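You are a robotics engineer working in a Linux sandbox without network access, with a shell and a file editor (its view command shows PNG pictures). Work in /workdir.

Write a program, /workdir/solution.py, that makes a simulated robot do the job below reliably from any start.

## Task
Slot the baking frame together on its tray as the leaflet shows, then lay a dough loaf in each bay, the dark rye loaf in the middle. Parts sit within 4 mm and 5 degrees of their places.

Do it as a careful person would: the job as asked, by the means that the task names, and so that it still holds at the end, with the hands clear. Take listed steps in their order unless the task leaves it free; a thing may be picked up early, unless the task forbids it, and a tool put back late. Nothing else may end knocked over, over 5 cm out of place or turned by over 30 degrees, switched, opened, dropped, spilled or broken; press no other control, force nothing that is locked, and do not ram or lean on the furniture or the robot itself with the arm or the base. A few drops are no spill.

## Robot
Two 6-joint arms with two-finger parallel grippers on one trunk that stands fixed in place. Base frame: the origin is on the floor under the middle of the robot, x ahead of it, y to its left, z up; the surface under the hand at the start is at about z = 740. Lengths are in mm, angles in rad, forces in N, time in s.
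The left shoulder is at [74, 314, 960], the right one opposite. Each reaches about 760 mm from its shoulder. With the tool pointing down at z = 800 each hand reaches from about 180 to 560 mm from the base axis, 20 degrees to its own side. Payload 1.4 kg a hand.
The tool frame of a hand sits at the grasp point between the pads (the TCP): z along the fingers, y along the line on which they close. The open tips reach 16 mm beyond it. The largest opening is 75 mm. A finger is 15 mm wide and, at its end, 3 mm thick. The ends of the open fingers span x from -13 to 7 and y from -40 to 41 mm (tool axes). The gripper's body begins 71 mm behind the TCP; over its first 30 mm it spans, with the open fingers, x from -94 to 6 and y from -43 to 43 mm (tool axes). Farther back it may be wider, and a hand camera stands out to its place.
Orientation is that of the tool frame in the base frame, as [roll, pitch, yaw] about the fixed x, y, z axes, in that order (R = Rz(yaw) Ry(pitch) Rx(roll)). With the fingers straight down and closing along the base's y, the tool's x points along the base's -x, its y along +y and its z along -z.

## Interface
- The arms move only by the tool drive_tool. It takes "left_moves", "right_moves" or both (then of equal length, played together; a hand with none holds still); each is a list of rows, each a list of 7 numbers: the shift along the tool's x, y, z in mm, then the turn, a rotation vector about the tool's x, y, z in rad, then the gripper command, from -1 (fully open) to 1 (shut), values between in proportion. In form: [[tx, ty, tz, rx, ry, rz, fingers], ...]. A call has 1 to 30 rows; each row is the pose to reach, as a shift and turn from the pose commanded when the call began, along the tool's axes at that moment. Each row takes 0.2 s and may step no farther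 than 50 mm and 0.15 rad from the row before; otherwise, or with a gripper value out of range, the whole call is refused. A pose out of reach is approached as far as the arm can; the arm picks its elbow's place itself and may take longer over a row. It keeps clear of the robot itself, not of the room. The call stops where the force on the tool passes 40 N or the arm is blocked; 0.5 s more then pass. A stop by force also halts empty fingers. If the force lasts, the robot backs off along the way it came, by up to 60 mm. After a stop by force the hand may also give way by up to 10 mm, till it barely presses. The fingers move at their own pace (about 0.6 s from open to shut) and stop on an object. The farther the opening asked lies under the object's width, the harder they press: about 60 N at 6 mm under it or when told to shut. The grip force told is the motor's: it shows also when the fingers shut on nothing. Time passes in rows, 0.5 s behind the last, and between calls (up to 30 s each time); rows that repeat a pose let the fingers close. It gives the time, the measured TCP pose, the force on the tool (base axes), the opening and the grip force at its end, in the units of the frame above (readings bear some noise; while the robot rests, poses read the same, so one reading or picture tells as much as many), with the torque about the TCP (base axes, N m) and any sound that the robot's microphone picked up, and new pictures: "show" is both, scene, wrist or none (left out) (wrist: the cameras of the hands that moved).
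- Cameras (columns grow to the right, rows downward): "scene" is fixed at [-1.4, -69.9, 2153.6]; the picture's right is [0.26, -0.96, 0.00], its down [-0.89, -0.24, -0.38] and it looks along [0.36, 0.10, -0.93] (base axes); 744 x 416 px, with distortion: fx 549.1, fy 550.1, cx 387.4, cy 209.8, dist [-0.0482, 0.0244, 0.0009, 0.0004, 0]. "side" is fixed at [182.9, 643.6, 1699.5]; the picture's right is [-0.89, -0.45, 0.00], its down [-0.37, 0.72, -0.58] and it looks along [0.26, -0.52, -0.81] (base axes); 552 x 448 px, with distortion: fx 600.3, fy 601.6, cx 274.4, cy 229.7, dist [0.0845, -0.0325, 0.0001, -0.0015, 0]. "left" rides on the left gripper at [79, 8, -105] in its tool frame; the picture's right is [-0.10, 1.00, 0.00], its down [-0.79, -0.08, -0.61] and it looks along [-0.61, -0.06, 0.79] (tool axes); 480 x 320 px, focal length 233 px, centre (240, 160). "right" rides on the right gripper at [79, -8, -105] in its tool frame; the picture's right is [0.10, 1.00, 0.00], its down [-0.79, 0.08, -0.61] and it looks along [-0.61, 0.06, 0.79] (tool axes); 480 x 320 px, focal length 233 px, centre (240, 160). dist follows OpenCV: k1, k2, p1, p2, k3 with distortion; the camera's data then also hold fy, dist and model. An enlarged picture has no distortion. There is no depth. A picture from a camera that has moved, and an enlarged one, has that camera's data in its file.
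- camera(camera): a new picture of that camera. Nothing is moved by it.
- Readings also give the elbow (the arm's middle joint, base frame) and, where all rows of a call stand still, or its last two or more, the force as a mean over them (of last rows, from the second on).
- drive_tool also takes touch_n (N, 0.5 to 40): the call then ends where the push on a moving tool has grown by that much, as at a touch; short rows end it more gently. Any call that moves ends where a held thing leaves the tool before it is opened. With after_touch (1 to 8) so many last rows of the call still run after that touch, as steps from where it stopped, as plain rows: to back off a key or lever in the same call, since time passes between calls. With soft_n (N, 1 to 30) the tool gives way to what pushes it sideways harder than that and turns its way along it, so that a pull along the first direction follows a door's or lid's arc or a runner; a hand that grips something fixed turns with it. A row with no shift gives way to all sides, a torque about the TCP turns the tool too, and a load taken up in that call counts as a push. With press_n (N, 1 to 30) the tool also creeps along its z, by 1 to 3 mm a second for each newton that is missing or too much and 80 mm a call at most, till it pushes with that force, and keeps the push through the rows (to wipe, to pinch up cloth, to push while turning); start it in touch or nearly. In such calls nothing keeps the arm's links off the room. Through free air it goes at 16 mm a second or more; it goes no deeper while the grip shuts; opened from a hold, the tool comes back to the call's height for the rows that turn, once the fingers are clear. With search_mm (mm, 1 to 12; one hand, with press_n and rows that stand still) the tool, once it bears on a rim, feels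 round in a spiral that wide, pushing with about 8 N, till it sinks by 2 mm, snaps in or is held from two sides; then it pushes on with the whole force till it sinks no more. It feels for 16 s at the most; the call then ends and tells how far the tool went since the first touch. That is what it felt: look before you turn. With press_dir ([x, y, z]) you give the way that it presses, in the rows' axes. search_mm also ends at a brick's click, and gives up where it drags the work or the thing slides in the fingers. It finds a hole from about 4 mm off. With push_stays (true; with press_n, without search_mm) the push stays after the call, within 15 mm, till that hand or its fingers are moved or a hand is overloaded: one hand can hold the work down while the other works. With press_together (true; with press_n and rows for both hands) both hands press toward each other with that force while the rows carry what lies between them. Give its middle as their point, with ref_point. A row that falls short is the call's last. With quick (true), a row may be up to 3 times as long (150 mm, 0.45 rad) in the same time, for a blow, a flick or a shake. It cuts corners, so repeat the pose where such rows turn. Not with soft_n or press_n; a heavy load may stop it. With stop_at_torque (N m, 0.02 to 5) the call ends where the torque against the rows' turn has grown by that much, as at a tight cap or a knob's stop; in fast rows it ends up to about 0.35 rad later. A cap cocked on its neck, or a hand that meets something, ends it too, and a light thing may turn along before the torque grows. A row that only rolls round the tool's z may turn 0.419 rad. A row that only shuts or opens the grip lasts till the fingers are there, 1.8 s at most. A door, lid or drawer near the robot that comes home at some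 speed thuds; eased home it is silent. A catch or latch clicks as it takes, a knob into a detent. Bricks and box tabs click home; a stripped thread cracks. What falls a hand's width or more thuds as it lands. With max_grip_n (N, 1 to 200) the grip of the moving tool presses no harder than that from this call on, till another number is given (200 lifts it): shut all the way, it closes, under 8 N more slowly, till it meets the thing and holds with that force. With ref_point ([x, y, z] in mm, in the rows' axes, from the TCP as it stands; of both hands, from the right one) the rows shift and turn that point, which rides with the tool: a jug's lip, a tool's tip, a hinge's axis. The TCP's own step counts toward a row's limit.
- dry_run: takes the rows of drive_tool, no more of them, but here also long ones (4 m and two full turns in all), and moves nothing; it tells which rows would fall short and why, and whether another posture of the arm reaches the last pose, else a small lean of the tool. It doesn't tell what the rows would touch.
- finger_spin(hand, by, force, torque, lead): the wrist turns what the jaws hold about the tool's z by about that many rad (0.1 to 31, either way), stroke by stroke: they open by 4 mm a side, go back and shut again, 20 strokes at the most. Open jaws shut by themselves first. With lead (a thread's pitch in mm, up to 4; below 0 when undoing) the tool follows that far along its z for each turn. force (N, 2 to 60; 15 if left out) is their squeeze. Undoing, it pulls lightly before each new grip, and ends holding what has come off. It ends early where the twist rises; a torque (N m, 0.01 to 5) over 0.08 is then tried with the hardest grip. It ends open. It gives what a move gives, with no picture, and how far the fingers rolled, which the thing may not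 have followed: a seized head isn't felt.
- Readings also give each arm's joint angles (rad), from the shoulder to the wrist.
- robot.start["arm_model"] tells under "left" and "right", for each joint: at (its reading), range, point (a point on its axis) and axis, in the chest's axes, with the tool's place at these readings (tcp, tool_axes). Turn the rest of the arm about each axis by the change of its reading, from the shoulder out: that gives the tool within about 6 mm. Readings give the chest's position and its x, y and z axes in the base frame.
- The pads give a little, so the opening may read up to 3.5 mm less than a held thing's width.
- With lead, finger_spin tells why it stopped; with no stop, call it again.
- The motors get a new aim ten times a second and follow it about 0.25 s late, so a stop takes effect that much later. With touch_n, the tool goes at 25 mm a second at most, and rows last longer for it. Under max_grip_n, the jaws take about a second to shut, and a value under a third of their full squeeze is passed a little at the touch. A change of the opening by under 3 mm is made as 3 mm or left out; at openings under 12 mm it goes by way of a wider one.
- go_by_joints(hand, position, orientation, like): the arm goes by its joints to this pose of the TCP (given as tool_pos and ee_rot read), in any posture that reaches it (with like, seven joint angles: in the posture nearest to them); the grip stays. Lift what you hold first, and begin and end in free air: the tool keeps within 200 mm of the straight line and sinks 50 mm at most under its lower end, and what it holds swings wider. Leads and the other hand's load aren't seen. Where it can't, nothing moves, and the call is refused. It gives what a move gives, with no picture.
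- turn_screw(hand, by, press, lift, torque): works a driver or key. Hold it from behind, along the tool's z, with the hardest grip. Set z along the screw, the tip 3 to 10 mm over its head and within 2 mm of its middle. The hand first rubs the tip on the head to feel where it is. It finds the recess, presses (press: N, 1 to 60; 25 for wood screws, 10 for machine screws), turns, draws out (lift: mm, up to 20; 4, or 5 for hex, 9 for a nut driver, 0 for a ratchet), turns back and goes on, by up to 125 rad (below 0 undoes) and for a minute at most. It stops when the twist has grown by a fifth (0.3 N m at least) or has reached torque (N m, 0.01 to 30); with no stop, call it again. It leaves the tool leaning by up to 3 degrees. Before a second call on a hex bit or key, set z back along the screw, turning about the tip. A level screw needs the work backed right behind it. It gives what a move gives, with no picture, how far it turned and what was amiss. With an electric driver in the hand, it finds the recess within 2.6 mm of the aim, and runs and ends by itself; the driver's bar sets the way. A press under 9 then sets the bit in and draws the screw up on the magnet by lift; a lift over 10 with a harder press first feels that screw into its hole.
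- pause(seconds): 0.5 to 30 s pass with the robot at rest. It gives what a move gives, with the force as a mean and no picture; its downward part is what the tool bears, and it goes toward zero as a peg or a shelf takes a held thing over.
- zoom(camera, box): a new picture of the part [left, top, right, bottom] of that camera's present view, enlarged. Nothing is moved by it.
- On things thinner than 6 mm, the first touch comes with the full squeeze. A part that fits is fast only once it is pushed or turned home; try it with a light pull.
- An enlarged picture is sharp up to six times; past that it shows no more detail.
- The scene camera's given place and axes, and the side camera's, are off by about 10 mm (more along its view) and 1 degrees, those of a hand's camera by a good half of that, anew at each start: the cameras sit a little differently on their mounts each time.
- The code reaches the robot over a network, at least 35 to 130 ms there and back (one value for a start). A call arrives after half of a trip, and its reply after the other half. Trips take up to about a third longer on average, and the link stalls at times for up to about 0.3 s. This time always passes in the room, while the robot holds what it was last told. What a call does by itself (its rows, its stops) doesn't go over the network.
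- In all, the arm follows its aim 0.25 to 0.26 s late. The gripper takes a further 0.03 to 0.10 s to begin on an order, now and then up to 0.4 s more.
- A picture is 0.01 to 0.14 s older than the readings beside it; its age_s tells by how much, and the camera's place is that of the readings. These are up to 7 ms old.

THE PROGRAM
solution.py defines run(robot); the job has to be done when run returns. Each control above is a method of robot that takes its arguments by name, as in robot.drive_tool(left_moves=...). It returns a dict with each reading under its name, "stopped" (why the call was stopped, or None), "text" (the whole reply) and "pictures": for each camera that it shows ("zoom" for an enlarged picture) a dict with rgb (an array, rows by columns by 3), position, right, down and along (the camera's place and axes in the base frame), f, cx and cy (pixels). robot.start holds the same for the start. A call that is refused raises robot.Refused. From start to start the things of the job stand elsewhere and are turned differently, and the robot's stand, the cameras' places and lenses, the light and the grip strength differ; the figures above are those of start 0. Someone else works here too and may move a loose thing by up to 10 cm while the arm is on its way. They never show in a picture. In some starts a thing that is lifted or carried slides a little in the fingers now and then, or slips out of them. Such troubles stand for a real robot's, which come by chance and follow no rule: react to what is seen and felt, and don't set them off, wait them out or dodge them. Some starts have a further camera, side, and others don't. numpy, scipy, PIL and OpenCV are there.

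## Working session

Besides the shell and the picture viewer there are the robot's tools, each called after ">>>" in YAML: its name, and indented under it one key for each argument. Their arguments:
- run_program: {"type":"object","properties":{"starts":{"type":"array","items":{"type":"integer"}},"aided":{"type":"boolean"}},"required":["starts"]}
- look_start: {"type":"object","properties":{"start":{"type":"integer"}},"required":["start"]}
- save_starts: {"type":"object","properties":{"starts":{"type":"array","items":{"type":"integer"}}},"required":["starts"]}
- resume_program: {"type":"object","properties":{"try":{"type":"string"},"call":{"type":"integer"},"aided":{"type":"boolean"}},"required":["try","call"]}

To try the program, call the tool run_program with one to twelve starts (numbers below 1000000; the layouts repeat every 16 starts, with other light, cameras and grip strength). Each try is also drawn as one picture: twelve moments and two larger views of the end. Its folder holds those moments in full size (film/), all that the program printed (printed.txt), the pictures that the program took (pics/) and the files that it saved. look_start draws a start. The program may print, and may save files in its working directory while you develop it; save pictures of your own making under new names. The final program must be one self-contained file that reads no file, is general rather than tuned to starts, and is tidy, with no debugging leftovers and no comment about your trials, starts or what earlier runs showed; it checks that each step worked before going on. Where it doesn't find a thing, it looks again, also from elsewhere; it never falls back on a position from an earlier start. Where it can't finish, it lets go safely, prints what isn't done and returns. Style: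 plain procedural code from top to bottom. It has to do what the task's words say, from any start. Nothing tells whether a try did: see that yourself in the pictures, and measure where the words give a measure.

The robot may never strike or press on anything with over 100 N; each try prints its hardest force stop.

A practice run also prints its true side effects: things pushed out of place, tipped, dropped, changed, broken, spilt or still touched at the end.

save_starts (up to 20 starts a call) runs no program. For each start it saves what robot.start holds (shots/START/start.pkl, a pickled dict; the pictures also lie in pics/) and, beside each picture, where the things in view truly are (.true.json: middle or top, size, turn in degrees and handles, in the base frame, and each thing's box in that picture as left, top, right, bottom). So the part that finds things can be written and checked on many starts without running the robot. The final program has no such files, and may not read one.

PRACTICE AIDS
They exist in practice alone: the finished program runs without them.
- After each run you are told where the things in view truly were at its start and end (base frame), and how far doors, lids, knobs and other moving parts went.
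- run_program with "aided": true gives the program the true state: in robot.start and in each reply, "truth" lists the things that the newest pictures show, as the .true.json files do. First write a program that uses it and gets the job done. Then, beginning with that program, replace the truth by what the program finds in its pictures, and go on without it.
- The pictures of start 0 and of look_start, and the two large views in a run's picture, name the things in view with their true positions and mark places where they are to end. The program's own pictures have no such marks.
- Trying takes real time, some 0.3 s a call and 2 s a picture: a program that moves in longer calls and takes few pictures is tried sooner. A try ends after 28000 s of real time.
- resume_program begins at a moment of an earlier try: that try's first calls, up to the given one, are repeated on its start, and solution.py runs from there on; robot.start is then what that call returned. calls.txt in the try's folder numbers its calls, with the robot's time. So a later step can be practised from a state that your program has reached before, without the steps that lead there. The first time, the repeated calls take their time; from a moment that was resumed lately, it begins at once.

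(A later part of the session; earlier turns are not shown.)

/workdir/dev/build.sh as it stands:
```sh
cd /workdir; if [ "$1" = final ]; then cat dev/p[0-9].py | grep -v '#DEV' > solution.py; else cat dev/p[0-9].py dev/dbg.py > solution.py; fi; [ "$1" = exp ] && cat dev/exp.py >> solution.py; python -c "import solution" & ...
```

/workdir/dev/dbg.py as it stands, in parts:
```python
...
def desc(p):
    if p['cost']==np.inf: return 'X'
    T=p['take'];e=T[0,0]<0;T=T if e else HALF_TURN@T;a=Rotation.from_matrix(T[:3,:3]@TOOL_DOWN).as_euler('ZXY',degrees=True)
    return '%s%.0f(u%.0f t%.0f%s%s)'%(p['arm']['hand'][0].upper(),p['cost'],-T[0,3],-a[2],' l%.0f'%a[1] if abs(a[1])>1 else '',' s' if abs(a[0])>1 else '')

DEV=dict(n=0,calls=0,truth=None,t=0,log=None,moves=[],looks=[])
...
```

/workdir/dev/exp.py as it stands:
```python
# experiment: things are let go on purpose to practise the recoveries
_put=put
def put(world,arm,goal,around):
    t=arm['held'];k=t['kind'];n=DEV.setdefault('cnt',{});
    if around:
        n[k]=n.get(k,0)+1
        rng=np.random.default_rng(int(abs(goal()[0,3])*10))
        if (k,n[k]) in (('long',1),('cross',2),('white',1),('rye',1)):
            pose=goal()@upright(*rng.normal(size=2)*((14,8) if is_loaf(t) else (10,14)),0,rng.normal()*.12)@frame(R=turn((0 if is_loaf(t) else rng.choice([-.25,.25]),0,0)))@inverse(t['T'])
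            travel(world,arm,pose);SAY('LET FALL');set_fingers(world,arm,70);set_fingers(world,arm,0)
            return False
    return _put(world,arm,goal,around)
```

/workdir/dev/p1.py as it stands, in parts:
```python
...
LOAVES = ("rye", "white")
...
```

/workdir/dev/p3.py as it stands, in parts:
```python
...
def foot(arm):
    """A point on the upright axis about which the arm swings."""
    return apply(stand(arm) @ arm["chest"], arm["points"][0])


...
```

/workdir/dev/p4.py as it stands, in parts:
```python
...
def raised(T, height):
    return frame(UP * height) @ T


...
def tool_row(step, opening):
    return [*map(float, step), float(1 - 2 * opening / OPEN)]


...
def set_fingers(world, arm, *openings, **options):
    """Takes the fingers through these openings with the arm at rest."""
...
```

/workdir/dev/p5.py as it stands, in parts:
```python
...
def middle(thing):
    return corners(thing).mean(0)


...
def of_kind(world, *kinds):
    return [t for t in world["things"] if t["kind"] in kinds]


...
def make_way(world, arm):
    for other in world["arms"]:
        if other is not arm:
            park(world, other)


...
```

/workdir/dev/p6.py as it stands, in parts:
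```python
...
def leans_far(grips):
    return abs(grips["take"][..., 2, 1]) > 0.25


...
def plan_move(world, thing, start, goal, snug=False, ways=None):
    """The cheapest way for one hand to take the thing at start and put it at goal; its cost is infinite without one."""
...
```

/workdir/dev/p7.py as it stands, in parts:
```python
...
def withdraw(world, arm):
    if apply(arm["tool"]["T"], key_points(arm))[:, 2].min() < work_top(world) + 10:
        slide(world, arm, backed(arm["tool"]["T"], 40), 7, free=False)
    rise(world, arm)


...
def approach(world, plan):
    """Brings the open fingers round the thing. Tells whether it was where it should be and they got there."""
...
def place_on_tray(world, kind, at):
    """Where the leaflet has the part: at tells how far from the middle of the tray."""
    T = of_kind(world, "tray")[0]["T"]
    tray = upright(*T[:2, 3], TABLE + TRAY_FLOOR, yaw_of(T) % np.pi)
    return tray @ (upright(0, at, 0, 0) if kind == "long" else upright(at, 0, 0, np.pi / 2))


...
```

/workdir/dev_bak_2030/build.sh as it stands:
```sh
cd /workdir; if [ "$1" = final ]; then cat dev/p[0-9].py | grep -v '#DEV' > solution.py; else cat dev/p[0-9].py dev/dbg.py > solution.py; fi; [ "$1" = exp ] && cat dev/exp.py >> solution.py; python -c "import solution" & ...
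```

```bash
cd /workdir && grep -h " shut " runs/06[2-9]_*/log.txt runs/07*/log.txt | awk '{print $3,$4,$5}' | grep '^42.0' | sed 's/w//;s/f//' | sort -k2,2n | awk '{printf "%s/%s ",$2,$3} END{print NR}'; grep -B1 " shut " runs/06[2-9]_*/log.txt runs/07*/log.txt | grep STOPPED | cut -c1-120
```

```text
40.4/2.9 41.0/4.1 41.2/2.2 41.2/5.2 41.4/4.3 41.4/5.7 41.5/5.2 41.5/5.3 41.5/6.0 41.6/0.2 41.6/2.0 41.6/3.1 41.6/5.2 41.6/5.4 41.6/5.7 41.6/6.0 41.6/6.1 41.8/3.5 41.8/4.2 41.8/4.6 41.8/5.0 41.8/5.2 42.0/0.1 42.0/0.5 42.0/1.0 42.0/3.9 42.0/5.1 42.0/5.5 42.1/0.1 42.2/0.1 42.2/1.5 42.2/1.7 42.2/2.5 42.2/3.4 42.2/4.0 42.2/4.4 42.2/5.1 42.2/5.2 42.2/5.7 42.2/7.4 42.4/1.5 42.4/2.7 42.4/3.4 42.4/3.6 42.4/6.4 42.6/0.0 42.6/0.2 42.6/2.2 42.6/3.5 42.6/3.6 42.6/4.5 42.6/6.3 42.7/0.0 42.8/1.5 42.8/4.9 42.8/9.2 42.9/0.0 42.9/0.9 42.9/6.0 42.9/6.3 42.9/6.5 42.9/6.5 42.9/6.6 43.0/3.0 43.0/3.4 43.0/5.6 43.0/6.4 43.0/6.4 43.2/3.1 43.2/3.8 43.2/5.1 43.2/5.5 43.2/5.7 43.2/6.0 43.2/6.3 43.2/6.7 43.2/6.9 43.2/7.0 43.2/7.7 43.3/5.0 43.3/5.6 43.3/5.7 43.3/5.7 43.3/5.8 43.3/6.0 43.3/6.7 43.3/7.5 43.3/7.5 43.4/5.3 43.4/6.0 43.4/6.5 43.4/6.7 43.4/6.8 43.5/6.6 43.6/3.0 43.6/5.6 43.6/5.7 43.6/5.8 43.6/6.0 43.6/6.0 43.6/6.1 43.6/6.2 43.6/6.3 43.6/6.4 43.6/6.6 43.7/3.1 43.7/3.5 43.7/5.2 43.7/5.3 43.7/5.4 43.7/5.7 43.7/6.0 43.7/6.5 43.7/6.9 43.8/4.2 43.8/5.4 43.8/5.9 43.9/2.8 43.9/6.4 43.9/7.0 44.0/5.6 44.0/6.0 44.0/6.0 44.1/4.9 44.2/4.7 44.2/5.3 44.2/5.7 44.2/5.8 44.2/5.9 44.2/6.2 44.2/6.2 44.3/6.2 44.4/6.2 44.5/4.5 44.5/5.9 44.8/3.6 44.8/3.8 44.8/4.9 44.8/5.5 44.9/4.6 44.9/4.8 44.9/5.0 45.0/4.0 45.1/3.5 45.1/3.6 45.2/3.6 45.2/4.8 45.3/5.0 45.4/3.0 45.4/3.7 45.4/3.7 45.6/2.9 45.6/3.7 45.6/5.1 45.7/3.7 45.8/3.4 46.0/4.0 46.2/3.5 46.2/3.8 46.2/4.1 46.2/4.1 46.2/4.2 46.3/3.5 46.3/3.8 46.6/3.3 46.6/3.7 46.7/3.6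 46.8/3.6 46.8/3.9 47.0/3.3 170
runs/063_start1018/log.txt-c517 STOPPED stopped in row 4 (left hand): the held thing left the tool; the commanded p
runs/063_start1018/log.txt-c557 STOPPED stopped in row 4 (left hand): the held thing left the tool; the commanded p
runs/063_start1018/log.txt-c666 STOPPED stopped in row 4 (right hand): the held thing left the tool; the commanded 
runs/063_start1018/log.txt-c702 STOPPED stopped in row 4 (right hand): the held thing left the tool; the commanded 
runs/063_start1018/log.txt-c761 STOPPED stopped in row 4 (left hand): the held thing left the tool; the commanded p
runs/063_start1018/log.txt-c863 STOPPED stopped in row 4 (right hand): the held thing left the tool; the commanded 
runs/063_start1018/log.txt-c908 STOPPED stopped in row 4 (right hand): the held thing left the tool; the commanded 
runs/063_start1018/log.txt-c953 STOPPED stopped in row 4 (left hand): the held thing left the tool; the commanded p
runs/063_start1018/log.txt-c1008 STOPPED stopped in row 4 (left hand): the held thing left the tool; the commanded p
runs/063_start1018/log.txt-c1130 STOPPED stopped in row 4 (left hand): the held thing left the tool; the commanded p
runs/063_start1018/log.txt-c1162 STOPPED stopped in row 4 (left hand): the held thing left the tool; the commanded p
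runs/063_start1018/log.txt-c1198 STOPPED stopped in row 4 (left hand): the held thing left the tool; the commanded p
runs/063_start1018/log.txt-c1239 STOPPED stopped in row 4 (left hand): the held thing left the tool; the commanded p
runs/063_start143/log.txt-c664 STOPPED stopped in row 4 (right hand): the held thing left the tool; the commanded 
runs/063_start143/log.txt-c830 STOPPED stopped in row 4 (right hand): the held thing left the tool; the commanded 
runs/063_start143/log.txt-c872 STOPPED stopped in row 4 (right hand): the held thing left the tool; the commanded 
runs/063_start143/log.txt-c932 STOPPED stopped in row 4 (right hand): the held thing left the tool; the commanded 
runs/063_start143/log.txt-c1046 STOPPED stopped in row 4 (right hand): the held thing left the tool; the commanded 
runs/063_start143/log.txt-c1238 STOPPED stopped in row 4 (right hand): the held thing left the tool; the commanded 
runs/063_start143/log.txt-c1306 STOPPED stopped in row 4 (right hand): the held thing left the tool; the commanded 
runs/063_start143/log.txt-c1509 STOPPED stopped in row 4 (right hand): the held thing left the tool; the commanded 
runs/063_start143/log.txt-c1527 STOPPED stopped in row 4 (right hand): the held thing left the tool; the commanded 
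runs/063_start143/log.txt-c1568 STOPPED stopped in row 4 (right hand): the held thing left the tool; the commanded 
runs/063_start143/log.txt-c1683 STOPPED stopped in row 4 (right hand): the held thing left the tool; the commanded 
runs/063_start143/log.txt-c1704 STOPPED stopped in row 4 (right hand): the held thing left the tool; the commanded 
runs/063_start143/log.txt-c1759 STOPPED stopped in row 4 (right hand): the held thing left the tool; the commanded 
runs/063_start143/log.txt-c1784 STOPPED stopped in row 4 (right hand): the held thing left the tool; the commanded 
runs/063_start189/log.txt-c564 STOPPED stopped in row 4 (right hand): the held thing left the tool; the commanded 
runs/063_start189/log.txt-c595 STOPPED stopped in row 4 (right hand): the held thing left the tool; the commanded 
runs/063_start189/log.txt-c637 STOPPED stopped in row 4 (right hand): the held thing left the tool; the commanded 
runs/063_start189/log.txt-c703 STOPPED stopped in row 4 (right hand): the held thing left the tool; the commanded 
runs/063_start189/log.txt-c739 STOPPED stopped in row 4 (right hand): the held thing left the tool; the commanded 
runs/063_start189/log.txt-c811 STOPPED stopped in row 4 (right hand): the held thing left the tool; the commanded 
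runs/063_start189/log.txt-c846 STOPPED stopped in row 4 (right hand): the held thing left the tool; the commanded 
runs/063_start189/log.txt-c927 STOPPED stopped in row 4 (right hand): the held thing left the tool; the commanded 
runs/063_start189/log.txt-c959 STOPPED stopped in row 4 (right hand): the held thing left the tool; the commanded 
runs/063_start189/log.txt-c1056 STOPPED stopped in row 4 (right hand): the held thing left the tool; the commanded 
runs/064_start1008/log.txt-c591 STOPPED stopped in row 3 (left hand): the held thing left the tool; the commanded p
runs/064_start1008/log.txt-c665 STOPPED stopped in row 3 (left hand): the held thing left the tool; the commanded p
runs/064_start1008/log.txt-c713 STOPPED stopped in row 3 (left hand): the held thing left the tool; the commanded p
runs/064_start1008/log.txt-c811 STOPPED stopped in row 3 (right hand): the held thing left the tool; the commanded 
runs/064_start1008/log.txt-c896 STOPPED stopped in row 3 (left hand): the held thing left the tool; the commanded p
runs/064_start1018/log.txt-c558 STOPPED stopped in row 3 (left hand): the held thing left the tool; the commanded p
runs/064_start1018/log.txt-c666 STOPPED stopped in row 3 (left hand): the held thing left the tool; the commanded p
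runs/064_start1018/log.txt-c707 STOPPED stopped in row 3 (left hand): the held thing left the tool; the commanded p
runs/064_start1018/log.txt-c749 STOPPED stopped in row 3 (right hand): the held thing left the tool; the commanded 
runs/064_start1018/log.txt-c821 STOPPED stopped in row 2 (left hand): the held thing left the tool; the commanded p
runs/064_start1018/log.txt-c853 STOPPED stopped in row 3 (left hand): the held thing left the tool; the commanded p
runs/072_start132/log.txt-c876 STOPPED stopped in row 6 (right hand): the held thing left the tool; the commanded 
runs/072_start135/log.txt-c803 STOPPED stopped in row 3 (right hand): the held thing left the tool; the commanded 
runs/072_start135/log.txt-c846 STOPPED stopped in row 4 (right hand): the held thing left the tool; the commanded 
runs/073_start308/log.txt-c346 STOPPED stopped in row 6 (right hand): the held thing left the tool; the commanded 
```

```bash
cd /workdir && cat > dev/g1.py <<'E'
def run(robot):
    st=dict(t=robot.start['time_s'],w=robot.start['right_grip_width'])
    def go(w,n=None,**o):
        n=n or min(7,3+int(abs(w-st['w'])/8))
        r=robot.drive_tool(right_moves=[[0.0]*6+[1-2*w/75]]*n,**o)
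        s='%.1f/%.1f/%.1fs%s'%(r['right_grip_width'],r['right_grip_force'],r['time_s']-st['t'],'!' if r['stopped'] else '')
        st.update(t=r['time_s'],w=r['right_grip_width'],r=r)
        return s
    print(st['w'])
    print(go(42,max_grip_n=5));print(st['r']['text'][:600])
    for k in range(3):
        go(58);print(go(42,max_grip_n=5))
E
cp dev/g1.py solution.py
```

```text
(no output)
```

>>> resume_program:
  try: "073_start308"
  call: 345
  aided: true

```text
start 308: the program ran to its end; ended at 591 s after 7 calls; force stops 0; side effects: frame loaf1 broken; frame loaf1 is still touched; picture: runs/074_start308/film.png
truly, at the start (base frame, mm): frame baking tray middle [310.0, -40.0, 748.0], turned 86.0 degrees; long frame side middle [450.0, 12.0, 767.0], turned -92.0 degrees; long frame side middle [488.0, 128.0, 767.0], turned -89.0 degrees; frame cross board middle [250.0, 223.0, 767.0], turned 7.0 degrees; frame cross board middle [350.0, 295.0, 767.0], turned 0.0 degrees; frame cross board middle [372.0, 331.0, 767.0], turned 2.0 degrees; frame cross board middle [419.0, 402.0, 767.0], turned -20.0 degrees; rye dough loaf middle [249.0, -459.0, 766.0], turned 13.0 degrees; white dough loaf middle [354.0, -340.0, 771.0], turned -85.0 degrees; white dough loaf middle [466.0, -346.0, 771.0], turned 139.0 degrees; floured loaf board middle [354.0, -340.0, 746.0], turned -80.0 degrees; baking frame leaflet middle [640.0, 24.0, 873.0], turned -87.0 degrees
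truly, at the end (base frame, mm): frame baking tray middle [310.0, -40.0, 748.0], turned 86.0 degrees; long frame side middle [372.0, -44.0, 771.0], turned -94.0 degrees; long frame side middle [245.0, -35.0, 771.0], turned -94.0 degrees; frame cross board middle [299.0, -171.0, 771.0], turned -4.0 degrees; frame cross board middle [305.0, -83.0, 772.0], turned -4.0 degrees; frame cross board middle [312.0, 4.0, 772.0], turned -4.0 degrees; frame cross board middle [318.0, 92.0, 771.0], turned -4.0 degrees; rye dough loaf middle [311.0, -39.0, 763.0], turned -7.0 degrees; white dough loaf middle [353.0, -340.0, 771.0], turned -85.0 degrees; white dough loaf middle [316.0, 48.0, 763.0], turned 175.0 degrees; floured loaf board middle [354.0, -340.0, 746.0], turned -80.0 degrees
69.8
42.2/0.1/3.9s!
time_s: 579.2
left_tool_pos: [149.0, 567.2, 972.9]
left_ee_rot: [3.107, 0.002, -2.449]
left_contact_force: [-0.8, -0.8, -0.6]
left_mean force: [-0.38, -1.32, -0.3]
left_ft_torque: [0.07, -0.03, 0.05]
left_grip_width: 27.5
left_grip_force: 0.0
left_joint angles: [-1.162, 0.164, 0.0, 1.676, 1.285, 1.6, -0.468]
left_elbow: [85.1, 358.0, 1220.2]
right_tool_pos: [354.5, -338.0, 774.2]
right_ee_rot: [-3.124, -0.031, 1.616]
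right_contact_force: [-1.2, -0.1, 2.1]
right_mean force: [-1.16, 0.51, 2.71]
right_ft_torque: [0.05, 0.0, -0.01]
right_grip_width: 42.2
right_grip_force: 0.1
right_joint angles: [
42.2/2.1/2.3s
40.0/4.3/2.2s!
39.7/5.5/2.1s!
```

```bash
cd /workdir; python - <<'E'
s=open('dev/g1.py').read()
s=s[:s.index("    print(st['w'])")]+'''
    def probe():
        go(52,max_grip_n=5);return go(45.5,max_grip_n=5)+' '+go(42.3,max_grip_n=5)
    print(go(56,max_grip_n=5),probe())
    for a,b in ((49,42),(52,42),(55,46),(55,42),(58,46),(58,42),(62,46),(70,49),(70,46),(62,42),(66,42),(70,42)):
        out=[]
        for k in range(2):
            go(a,max_grip_n=200);out.append(go(b,max_grip_n=200))
        print(a,b,out,'probe',probe())
'''
open('solution.py','w').write(s)
E
```

```text
(no output)
```

>>> resume_program:
  try: "073_start308"
  call: 345
  aided: true

```text
start 308: the program ran to its end; ended at 714 s after 88 calls; force stops 0; side effects: frame loaf1 broken; frame loaf1 is still touched; picture: runs/075_start308/film.png
truly, at the start (base frame, mm): frame baking tray middle [310.0, -40.0, 748.0], turned 86.0 degrees; long frame side middle [450.0, 12.0, 767.0], turned -92.0 degrees; long frame side middle [488.0, 128.0, 767.0], turned -89.0 degrees; frame cross board middle [250.0, 223.0, 767.0], turned 7.0 degrees; frame cross board middle [350.0, 295.0, 767.0], turned 0.0 degrees; frame cross board middle [372.0, 331.0, 767.0], turned 2.0 degrees; frame cross board middle [419.0, 402.0, 767.0], turned -20.0 degrees; rye dough loaf middle [249.0, -459.0, 766.0], turned 13.0 degrees; white dough loaf middle [354.0, -340.0, 771.0], turned -85.0 degrees; white dough loaf middle [466.0, -346.0, 771.0], turned 139.0 degrees; floured loaf board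 middle [354.0, -340.0, 746.0], turned -80.0 degrees; baking frame leaflet middle [640.0, 24.0, 873.0], turned -87.0 degrees
truly, at the end (base frame, mm): frame baking tray middle [310.0, -40.0, 748.0], turned 86.0 degrees; long frame side middle [372.0, -44.0, 771.0], turned -94.0 degrees; long frame side middle [245.0, -35.0, 771.0], turned -94.0 degrees; frame cross board middle [299.0, -171.0, 771.0], turned -4.0 degrees; frame cross board middle [305.0, -83.0, 772.0], turned -4.0 degrees; frame cross board middle [312.0, 4.0, 772.0], turned -4.0 degrees; frame cross board middle [318.0, 92.0, 771.0], turned -4.0 degrees; rye dough loaf middle [311.0, -39.0, 763.0], turned -7.0 degrees; white dough loaf middle [354.0, -340.0, 771.0], turned -86.0 degrees; white dough loaf middle [316.0, 48.0, 763.0], turned 175.0 degrees; floured loaf board middle [354.0, -340.0, 746.0], turned -80.0 degrees
57.0/0.0/2.1s 44.8/4.5/2.0s! 44.8/4.6/1.3s
49 42 ['36.2/17.3/0.9s!', '39.4/5.7/1.2s!'] probe 44.5/0.9/1.4s 41.3/2.4/1.7s
52 42 ['40.6/3.3/1.2s!', '42.2/2.1/1.7s'] probe 46.1/0.1/1.5s 42.6/1.6/1.2s
55 46 ['45.8/0.0/1.6s', '45.8/0.6/1.4s'] probe 44.8/0.3/1.2s 41.0/6.1/2.0s
55 42 ['40.6/2.7/1.1s!', '42.2/1.8/1.1s!'] probe 45.1/0.4/1.5s 40.6/3.0/1.0s!
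58 46 ['45.4/0.5/1.6s', '45.4/0.6/1.6s'] probe 44.8/0.3/1.4s 42.2/2.0/2.2s
58 42 ['41.6/2.0/1.1s!', '41.9/1.5/1.5s!'] probe 45.1/0.3/1.5s 41.9/2.6/1.2s!
62 46 ['45.4/0.1/1.9s', '45.4/0.6/1.6s'] probe 44.8/0.0/1.5s 39.0/4.2/1.0s!
70 49 ['48.6/0.0/1.8s', '48.6/0.0/1.8s'] probe 44.8/0.4/1.3s 41.3/2.6/1.3s
70 46 ['46.4/0.2/2.0s', '46.4/0.1/2.1s'] probe 45.4/0.6/1.3s 41.6/2.4/1.3s!
62 42 ['42.2/1.6/1.4s!', '40.3/3.9/1.5s!'] probe 45.4/0.5/1.4s 40.6/2.5/1.4s!
66 42 ['41.9/2.5/1.2s!', '42.2/1.5/1.9s'] probe 45.4/0.5/1.5s 41.0/2.2/1.1s!
70 42 ['42.2/2.1/2.0s', '40.6/2.7/1.2s!'] probe 44.8/0.3/1.4s 41.3/2.8/1.3s
```

```bash
cd /workdir && cat > solution.py <<'E'
def run(robot):
    def row(w,dx=0.0): return [dx,0,0,0,0,0,1-2*w/75]
    def series(w,n,polls,**o):
        t=robot.camera(camera='right')['time_s']
        r=robot.drive_tool(right_moves=[row(w,0.3*((k+1)%2)) for k in range(n)],**o)
        out=['%.2f:%.1f/%.0f%s'%(r['time_s']-t,r['right_grip_width'],r['right_grip_force'],'!' if r['stopped'] else '')]
        for k in range(polls):
            r=robot.camera(camera='right');out.append('%.2f:%.1f/%.0f'%(r['time_s']-t,r['right_grip_width'],r['right_grip_force']))
        return ' '.join(out)
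    print(series(42,1,22,max_grip_n=5))
    print(list(robot.dry_run(right_moves=[row(42)]).keys())[:8])
E
```

```text
(no output)
```

>>> resume_program:
  try: "073_start308"
  call: 345
  aided: true

```text
start 308: the program crashed; ended at 576 s after 1 calls; force stops 0; side effects: none; picture: runs/076_start308/film.png
truly, at the start (base frame, mm): frame baking tray middle [310.0, -40.0, 748.0], turned 86.0 degrees; long frame side middle [450.0, 12.0, 767.0], turned -92.0 degrees; long frame side middle [488.0, 128.0, 767.0], turned -89.0 degrees; frame cross board middle [250.0, 223.0, 767.0], turned 7.0 degrees; frame cross board middle [350.0, 295.0, 767.0], turned 0.0 degrees; frame cross board middle [372.0, 331.0, 767.0], turned 2.0 degrees; frame cross board middle [419.0, 402.0, 767.0], turned -20.0 degrees; rye dough loaf middle [249.0, -459.0, 766.0], turned 13.0 degrees; white dough loaf middle [354.0, -340.0, 771.0], turned -85.0 degrees; white dough loaf middle [466.0, -346.0, 771.0], turned 139.0 degrees; floured loaf board middle [354.0, -340.0, 746.0], turned -80.0 degrees; baking frame leaflet middle [640.0, 24.0, 873.0], turned -87.0 degrees
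truly, at the end (base frame, mm): frame baking tray middle [310.0, -40.0, 748.0], turned 86.0 degrees; long frame side middle [372.0, -44.0, 771.0], turned -94.0 degrees; long frame side middle [245.0, -35.0, 771.0], turned -94.0 degrees; frame cross board middle [299.0, -171.0, 771.0], turned -4.0 degrees; frame cross board middle [305.0, -83.0, 772.0], turned -4.0 degrees; frame cross board middle [312.0, 4.0, 772.0], turned -4.0 degrees; frame cross board middle [318.0, 92.0, 771.0], turned -4.0 degrees; rye dough loaf middle [311.0, -39.0, 763.0], turned -7.0 degrees; white dough loaf middle [354.0, -340.0, 771.0], turned -85.0 degrees; white dough loaf middle [316.0, 48.0, 763.0], turned 175.0 degrees; floured loaf board middle [354.0, -340.0, 746.0], turned -80.0 degrees
Traceback (most recent call last):
  File "solution.py", line 10, in run
    print(series(42,1,22,max_grip_n=5))
          ~~~~~~^^^^^^^^^^^^^^^^^^^^^^
  File "solution.py", line 4, in series
    t=robot.camera(camera='right')['time_s']
      ~~~~~~~~~~~~~~~~~~~~~~~~~~~~^^^^^^^^^^
KeyError: 'time_s'
```

```bash
cd /workdir && cat > solution.py <<'E'
def run(robot):
    def row(w,dx=0.0): return [dx,0,0,0,0,0,1-2*w/75]
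    def one(a,b,n,g):
        t=robot.drive_tool(right_moves=[row(a)]*2,max_grip_n=200)['time_s']
        r=robot.drive_tool(right_moves=[row(b,0.6*((k+1)%2)*(k<n-1 or n==1)) for k in range(n)],max_grip_n=g)
        return r['time_s']-t,r['right_grip_width'],bool(r['stopped'])
    f=open('out.txt','w')
    for a,b,g in ((70,42,5),(70,42,200),(52,42,5),(49,42,200),(46,42.8,5)):
        for n in (1,2,3,4,6,8):
            R=[one(a,b,n,g) for k in range(12)]
            print(a,b,g,'n',n,' '.join('%.1f:%.1f%s'%(t,w,'!'*s) for t,w,s in R),file=f,flush=True)
E
```

```text
(no output)
```

>>> run_program:
  starts: [308]
  aided: true

```text
start 308: the program ran to its end; ended at 1189 s after 720 calls; force stops 0; side effects: none; picture: runs/077_start308/film.png
truly, at the start (base frame, mm): frame baking tray middle [310.0, -40.0, 748.0], turned 86.0 degrees; long frame side middle [450.0, 12.0, 767.0], turned -92.0 degrees; long frame side middle [488.0, 128.0, 767.0], turned -89.0 degrees; frame cross board middle [250.0, 223.0, 767.0], turned 7.0 degrees; frame cross board middle [350.0, 295.0, 767.0], turned 0.0 degrees; frame cross board middle [372.0, 331.0, 767.0], turned 2.0 degrees; frame cross board middle [419.0, 402.0, 767.0], turned -20.0 degrees; rye dough loaf middle [249.0, -459.0, 766.0], turned 13.0 degrees; white dough loaf middle [354.0, -340.0, 771.0], turned -85.0 degrees; white dough loaf middle [466.0, -346.0, 771.0], turned 139.0 degrees; floured loaf board middle [354.0, -340.0, 746.0], turned -80.0 degrees; baking frame leaflet middle [640.0, 24.0, 873.0], turned -87.0 degrees
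truly, at the end (base frame, mm): frame baking tray middle [310.0, -40.0, 748.0], turned 86.0 degrees; long frame side middle [450.0, 12.0, 767.0], turned -92.0 degrees; long frame side middle [488.0, 128.0, 767.0], turned -89.0 degrees; frame cross board middle [250.0, 223.0, 767.0], turned 7.0 degrees; frame cross board middle [350.0, 295.0, 767.0], turned 0.0 degrees; frame cross board middle [372.0, 331.0, 767.0], turned 2.0 degrees; frame cross board middle [419.0, 402.0, 767.0], turned -20.0 degrees; rye dough loaf middle [249.0, -459.0, 766.0], turned 13.0 degrees; white dough loaf middle [354.0, -340.0, 771.0], turned -85.0 degrees; white dough loaf middle [466.0, -346.0, 771.0], turned 139.0 degrees; floured loaf board middle [354.0, -340.0, 746.0], turned -80.0 degrees; baking frame leaflet middle [640.0, 24.0, 873.0], turned -87.0 degrees
```

```bash
cd /workdir && cat runs/077_start308/out.txt
```

```text
70 42 5 n 1 2.5:41.9 2.4:41.9 2.5:42.9 2.5:41.9 2.4:41.9 2.4:42.9 2.2:42.9 2.7:42.9 2.3:42.9 2.5:41.9 2.5:41.9 2.4:41.9
70 42 5 n 2 2.7:41.9 2.6:41.9 2.6:41.9 2.7:41.9 2.7:41.9 2.6:41.9 2.7:41.9 2.7:41.9 2.7:41.9 2.7:41.9 2.6:41.9 2.6:41.9
70 42 5 n 3 2.8:41.9 2.8:41.9 2.8:41.9 3.0:41.9 2.8:41.9 2.9:41.9 2.9:41.9 2.8:41.9 2.8:41.9 3.0:41.9 2.8:42.9 2.6:42.9
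70 42 5 n 4 3.0:41.9 3.1:42.9 3.0:41.9 3.0:41.9 2.8:42.9 3.1:42.9 3.1:41.9 3.1:42.9 3.1:43.2 3.1:42.2 3.1:42.2 3.1:43.2
70 42 5 n 6 3.4:42.2 3.5:43.2 3.4:42.2 3.5:42.2 3.5:42.2 3.5:42.2 3.5:43.2 3.5:42.2 3.5:43.2 3.5:42.2 3.5:42.2 3.5:42.2
70 42 5 n 8 3.9:42.2 3.8:43.2 3.8:42.2 3.8:42.2 3.9:43.2 3.8:42.2 3.8:42.2 3.8:42.2 3.9:43.2 3.9:42.2 3.8:43.2 4.0:43.2
70 42 200 n 1 1.0:42.2 1.1:42.2 1.1:42.2 1.1:42.2 1.1:42.2 1.0:42.2 1.0:42.2 1.2:42.2 1.0:42.2 1.0:42.2 1.1:42.2 1.0:42.2
70 42 200 n 2 1.2:42.2 1.3:42.2 1.3:42.2 1.3:42.2 1.2:42.2 1.2:42.2 1.3:42.2 1.3:42.2 1.2:42.2 1.2:42.2 1.2:42.2 1.2:42.2
70 42 200 n 3 1.4:42.2 1.5:42.2 1.5:42.2 1.4:42.2 1.4:42.2 1.5:42.2 1.5:42.2 1.7:42.2 1.5:42.2 1.4:42.2 1.5:42.2 1.5:42.2
70 42 200 n 4 1.7:42.2 1.7:42.2 1.6:42.2 1.6:42.2 1.7:42.2 1.7:42.2 1.7:42.2 1.7:42.2 1.6:42.2 1.6:42.2 1.7:42.2 1.7:42.2
70 42 200 n 6 2.0:42.2 2.0:42.2 2.1:42.2 2.1:42.2 2.1:42.2 2.1:42.2 2.0:42.2 2.0:42.2 2.0:42.2 2.0:42.2 2.0:42.2 2.0:42.2
70 42 200 n 8 2.4:42.2 2.4:42.2 2.4:42.2 2.4:42.2 2.4:42.2 2.4:42.2 2.4:42.2 2.4:42.2 2.4:42.2 2.5:42.2 2.5:42.2 2.5:42.2
52 42 5 n 1 1.3:42.2 1.3:42.2 1.3:42.2 1.2:43.2 1.2:42.2 1.3:42.2 1.2:42.2 1.2:43.2 1.3:42.2 1.3:42.2 1.2:42.2 1.2:42.2
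52 42 5 n 2 1.5:42.2 1.4:42.2 1.5:42.2 1.5:42.2 1.4:42.2 1.4:42.2 1.4:42.2 1.5:42.2 1.5:43.2 1.5:42.2 1.5:42.9 1.5:41.9
52 42 5 n 3 1.6:41.9 1.7:41.9 1.6:42.9 1.6:42.9 1.7:41.9 1.6:41.9 1.6:41.9 1.6:42.9 1.7:41.9 1.7:41.9 1.6:42.9 1.5:42.9
52 42 5 n 4 1.6:42.9 1.8:41.9 1.8:41.9 1.8:41.9 1.9:41.9 1.7:42.9 1.9:41.9 1.9:42.9 1.9:42.9 1.7:42.9 1.6:42.9 1.8:41.9
52 42 5 n 6 2.2:41.9 2.2:41.9 2.2:41.9 2.2:42.9 2.2:41.9 2.3:41.9 2.3:41.9 2.3:41.9 2.1:42.9 2.2:41.9 2.2:41.9 2.2:42.9
52 42 5 n 8 2.6:41.9 2.6:42.9 2.6:43.2 2.7:43.2 2.7:42.2 2.6:42.2 2.6:42.2 2.6:42.2 2.6:42.2 2.7:43.2 2.7:42.2 2.7:43.2
49 42 200 n 1 1.1:42.2 1.1:42.2 1.0:42.2 0.9:42.2 0.8:42.2 1.1:42.2 1.0:42.2 1.1:42.2 0.9:42.2 0.8:42.2 1.0:42.2 1.0:42.2
49 42 200 n 2 1.3:42.2 1.1:42.2 1.0:42.2 1.2:42.2 1.3:42.2 1.1:42.2 1.0:42.2 1.2:42.2 1.2:42.2 1.1:42.2 1.3:42.2 1.2:42.2
49 42 200 n 3 1.4:42.2 1.5:42.2 1.3:42.2 1.5:42.2 1.2:42.2 1.2:42.2 1.5:42.2 1.5:42.2 1.5:42.2 1.6:42.2 1.5:42.2 1.5:42.2
49 42 200 n 4 1.5:42.2 1.5:42.2 1.6:42.2 1.6:42.2 1.9:42.2 1.7:42.2 1.5:42.2 1.6:42.2 1.6:42.2 2.0:42.2 1.6:42.2 1.7:42.2
49 42 200 n 6 2.1:42.2 2.0:42.2 2.1:42.2 2.1:42.2 2.1:42.2 2.1:42.2 2.1:42.2 2.1:42.2 1.9:42.2 1.8:42.2 2.0:42.2 2.0:42.2
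49 42 200 n 8 2.4:42.2 2.5:42.2 2.5:42.2 2.5:42.2 2.5:42.2 2.5:42.2 2.5:42.2 2.3:42.2 2.3:42.2 2.6:42.2 2.3:42.2 2.5:42.2
46 42.8 5 n 1 1.4:42.2 1.4:42.2 0.9:42.2 1.4:42.2 1.4:42.2 1.3:42.2 0.9:42.2 0.9:42.2 1.3:42.2 1.4:42.2 1.4:43.2 1.3:42.2
46 42.8 5 n 2 1.1:42.2 1.0:42.2 1.0:43.2 1.1:43.2 1.0:43.2 1.0:42.2 1.1:43.2 1.1:43.2 1.0:42.2 1.1:43.2 1.0:42.2 1.0:42.2
46 42.8 5 n 3 1.3:42.2 1.3:43.2 1.3:42.2 1.2:43.2 1.2:42.2 1.3:42.2 1.3:42.2 1.3:42.2 1.3:42.2 1.3:42.2 1.2:42.2 1.3:43.2
46 42.8 5 n 4 1.4:42.2 1.4:42.2 1.5:42.2 1.4:42.2 1.4:43.2 1.5:42.2 1.5:42.2 1.5:42.2 1.5:42.2 1.5:42.2 1.5:43.2 1.5:42.2
46 42.8 5 n 6 1.9:43.2 1.9:42.2 1.8:43.2 1.9:42.2 1.9:42.2 1.9:42.2 1.8:42.2 1.8:43.2 1.9:42.2 1.9:42.2 1.9:42.2 1.9:42.2
46 42.8 5 n 8 2.3:43.2 2.3:43.2 2.2:43.2 2.2:42.2 2.2:43.2 2.3:42.2 2.3:42.2 2.2:43.2 2.2:43.2 2.3:42.2 2.3:42.2 2.3:42.2
```

```bash
cd /workdir && cp dev/exp.py dev/exp_prev.py; cat > dev/exp_grip.py <<'E'
# experiment: which way of closing dents a loaf
WAYS=dict(A=[((42,),5)],B=[((46,),5)],C=[((42,),3)],D=[((55,),5),((42,),5)],E=[((46,),5),((43,),5)],
          F=[((55,52,49,46,43),5)],G=[((49,),5),((46,),5),((43,),5)])
def assemble(world):
    left,f,k=420,open('grips.txt','w'),np.random.randint(7)
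    goal=raised(place_on_tray(world,'rye',0),8)
    for loaf in sorted(of_kind(world,*LOAVES),key=lambda t:abs(np.linalg.norm((middle(t)-foot(world['arms'][1]))[:2])-380)):
        plan=plan_move(world,loaf,loaf['T'],raised(loaf['T'],30),False)
        if left<=0 or plan['cost']>12 or leans_far(plan): continue
        arm=plan['arm'];make_way(world,arm)
        if approach(world,plan):
            free=[];print('loaf',loaf['kind'],desc(plan),file=f)
            while left>0:
                left-=1;k+=1;name=list(WAYS)[k%len(WAYS)];t=DEV['t'];stop=''
                for ws,g in WAYS[name]:
                    rows=[tool_row(np.zeros(6),w) for w in ws+ws[-1:]*2]
                    r=world['robot'].drive_tool(**{arm['hand']+'_moves':rows},max_grip_n=g);stop+='!' if r['stopped'] else '.'
                w,n=r[arm['hand']+'_grip_width'],r[arm['hand']+'_grip_force'];free.append(w+n/0.95)
                dent=len(free)>4 and free[-1]<np.median(free[-8:-1])-2.2
                print(name,w,n,'%.1f'%(DEV['t']-t),stop,'DENT'*int(dent),file=f,flush=True)
                world['robot'].drive_tool(**{arm['hand']+'_moves':[tool_row(np.zeros(6),68)]},max_grip_n=200)
                if dent or free[-1]<45.5: break
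            arm.update(command=arm['angles'],anchored=False);set_fingers(world,arm,70)
        withdraw(world,arm)
def report(world): pass
E
cp dev/exp_grip.py dev/exp.py; sh dev/build.sh exp; grep -n "^def plan_move" -A22 dev/p6.py
```

```text
2542 solution.py
155:def plan_move(world, thing, start, goal, snug=False, ways=None):
156-    """The cheapest way for one hand to take the thing at start and put it at goal; its cost is infinite without one."""
157-    opened = gripper_points(20 if snug else thing["shape"]["size"][1] + 12)
158-    best = dict(cost=np.inf)
159-    for arm, grips in ways_to_take(world, thing, start, grips_for(thing, snug)) if ways is None else ways:
160-        for end in (np.eye(4), HALF_TURN):
161-            costs = pose_costs(world, arm, thing, raised(goal, 3) @ end @ grips["held"], opened, lift=62)
162-            costs += grips["cost"] + swing_cost(thing, start, goal @ end)
163-            if goal[2, 3] > FRAME_TOP - 5:
164-                costs += np.where(abs(grips["held"][:, 2, 1]) < 0.01, 12, np.inf)
165-            if costs.min() < best["cost"]:
166-                best = dict(pick(grips, costs.argmin()), arm=arm, thing=thing, end=end, cost=costs.min())
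167-    return best
168-
169-
170-def plan_direct(world, things, goal, snug):
171-    return min((plan_move(world, thing, stance(thing), goal, snug) for thing in things), key=lambda p: p["cost"])
172-
173-
174-def free_spots(world, thing, run_out=6):
175-    """Poses at which the thing can be set down on the table or the plank, within the ground that is known to bear."""
176-    length, width, _ = thing["shape"]["size"]
177-    footprint = box(np.linspace(-1, 1, 15) * (length / 2 + run_out), np.linspace(-1, 1, 5) * (width / 2 + 10), (8,))
```

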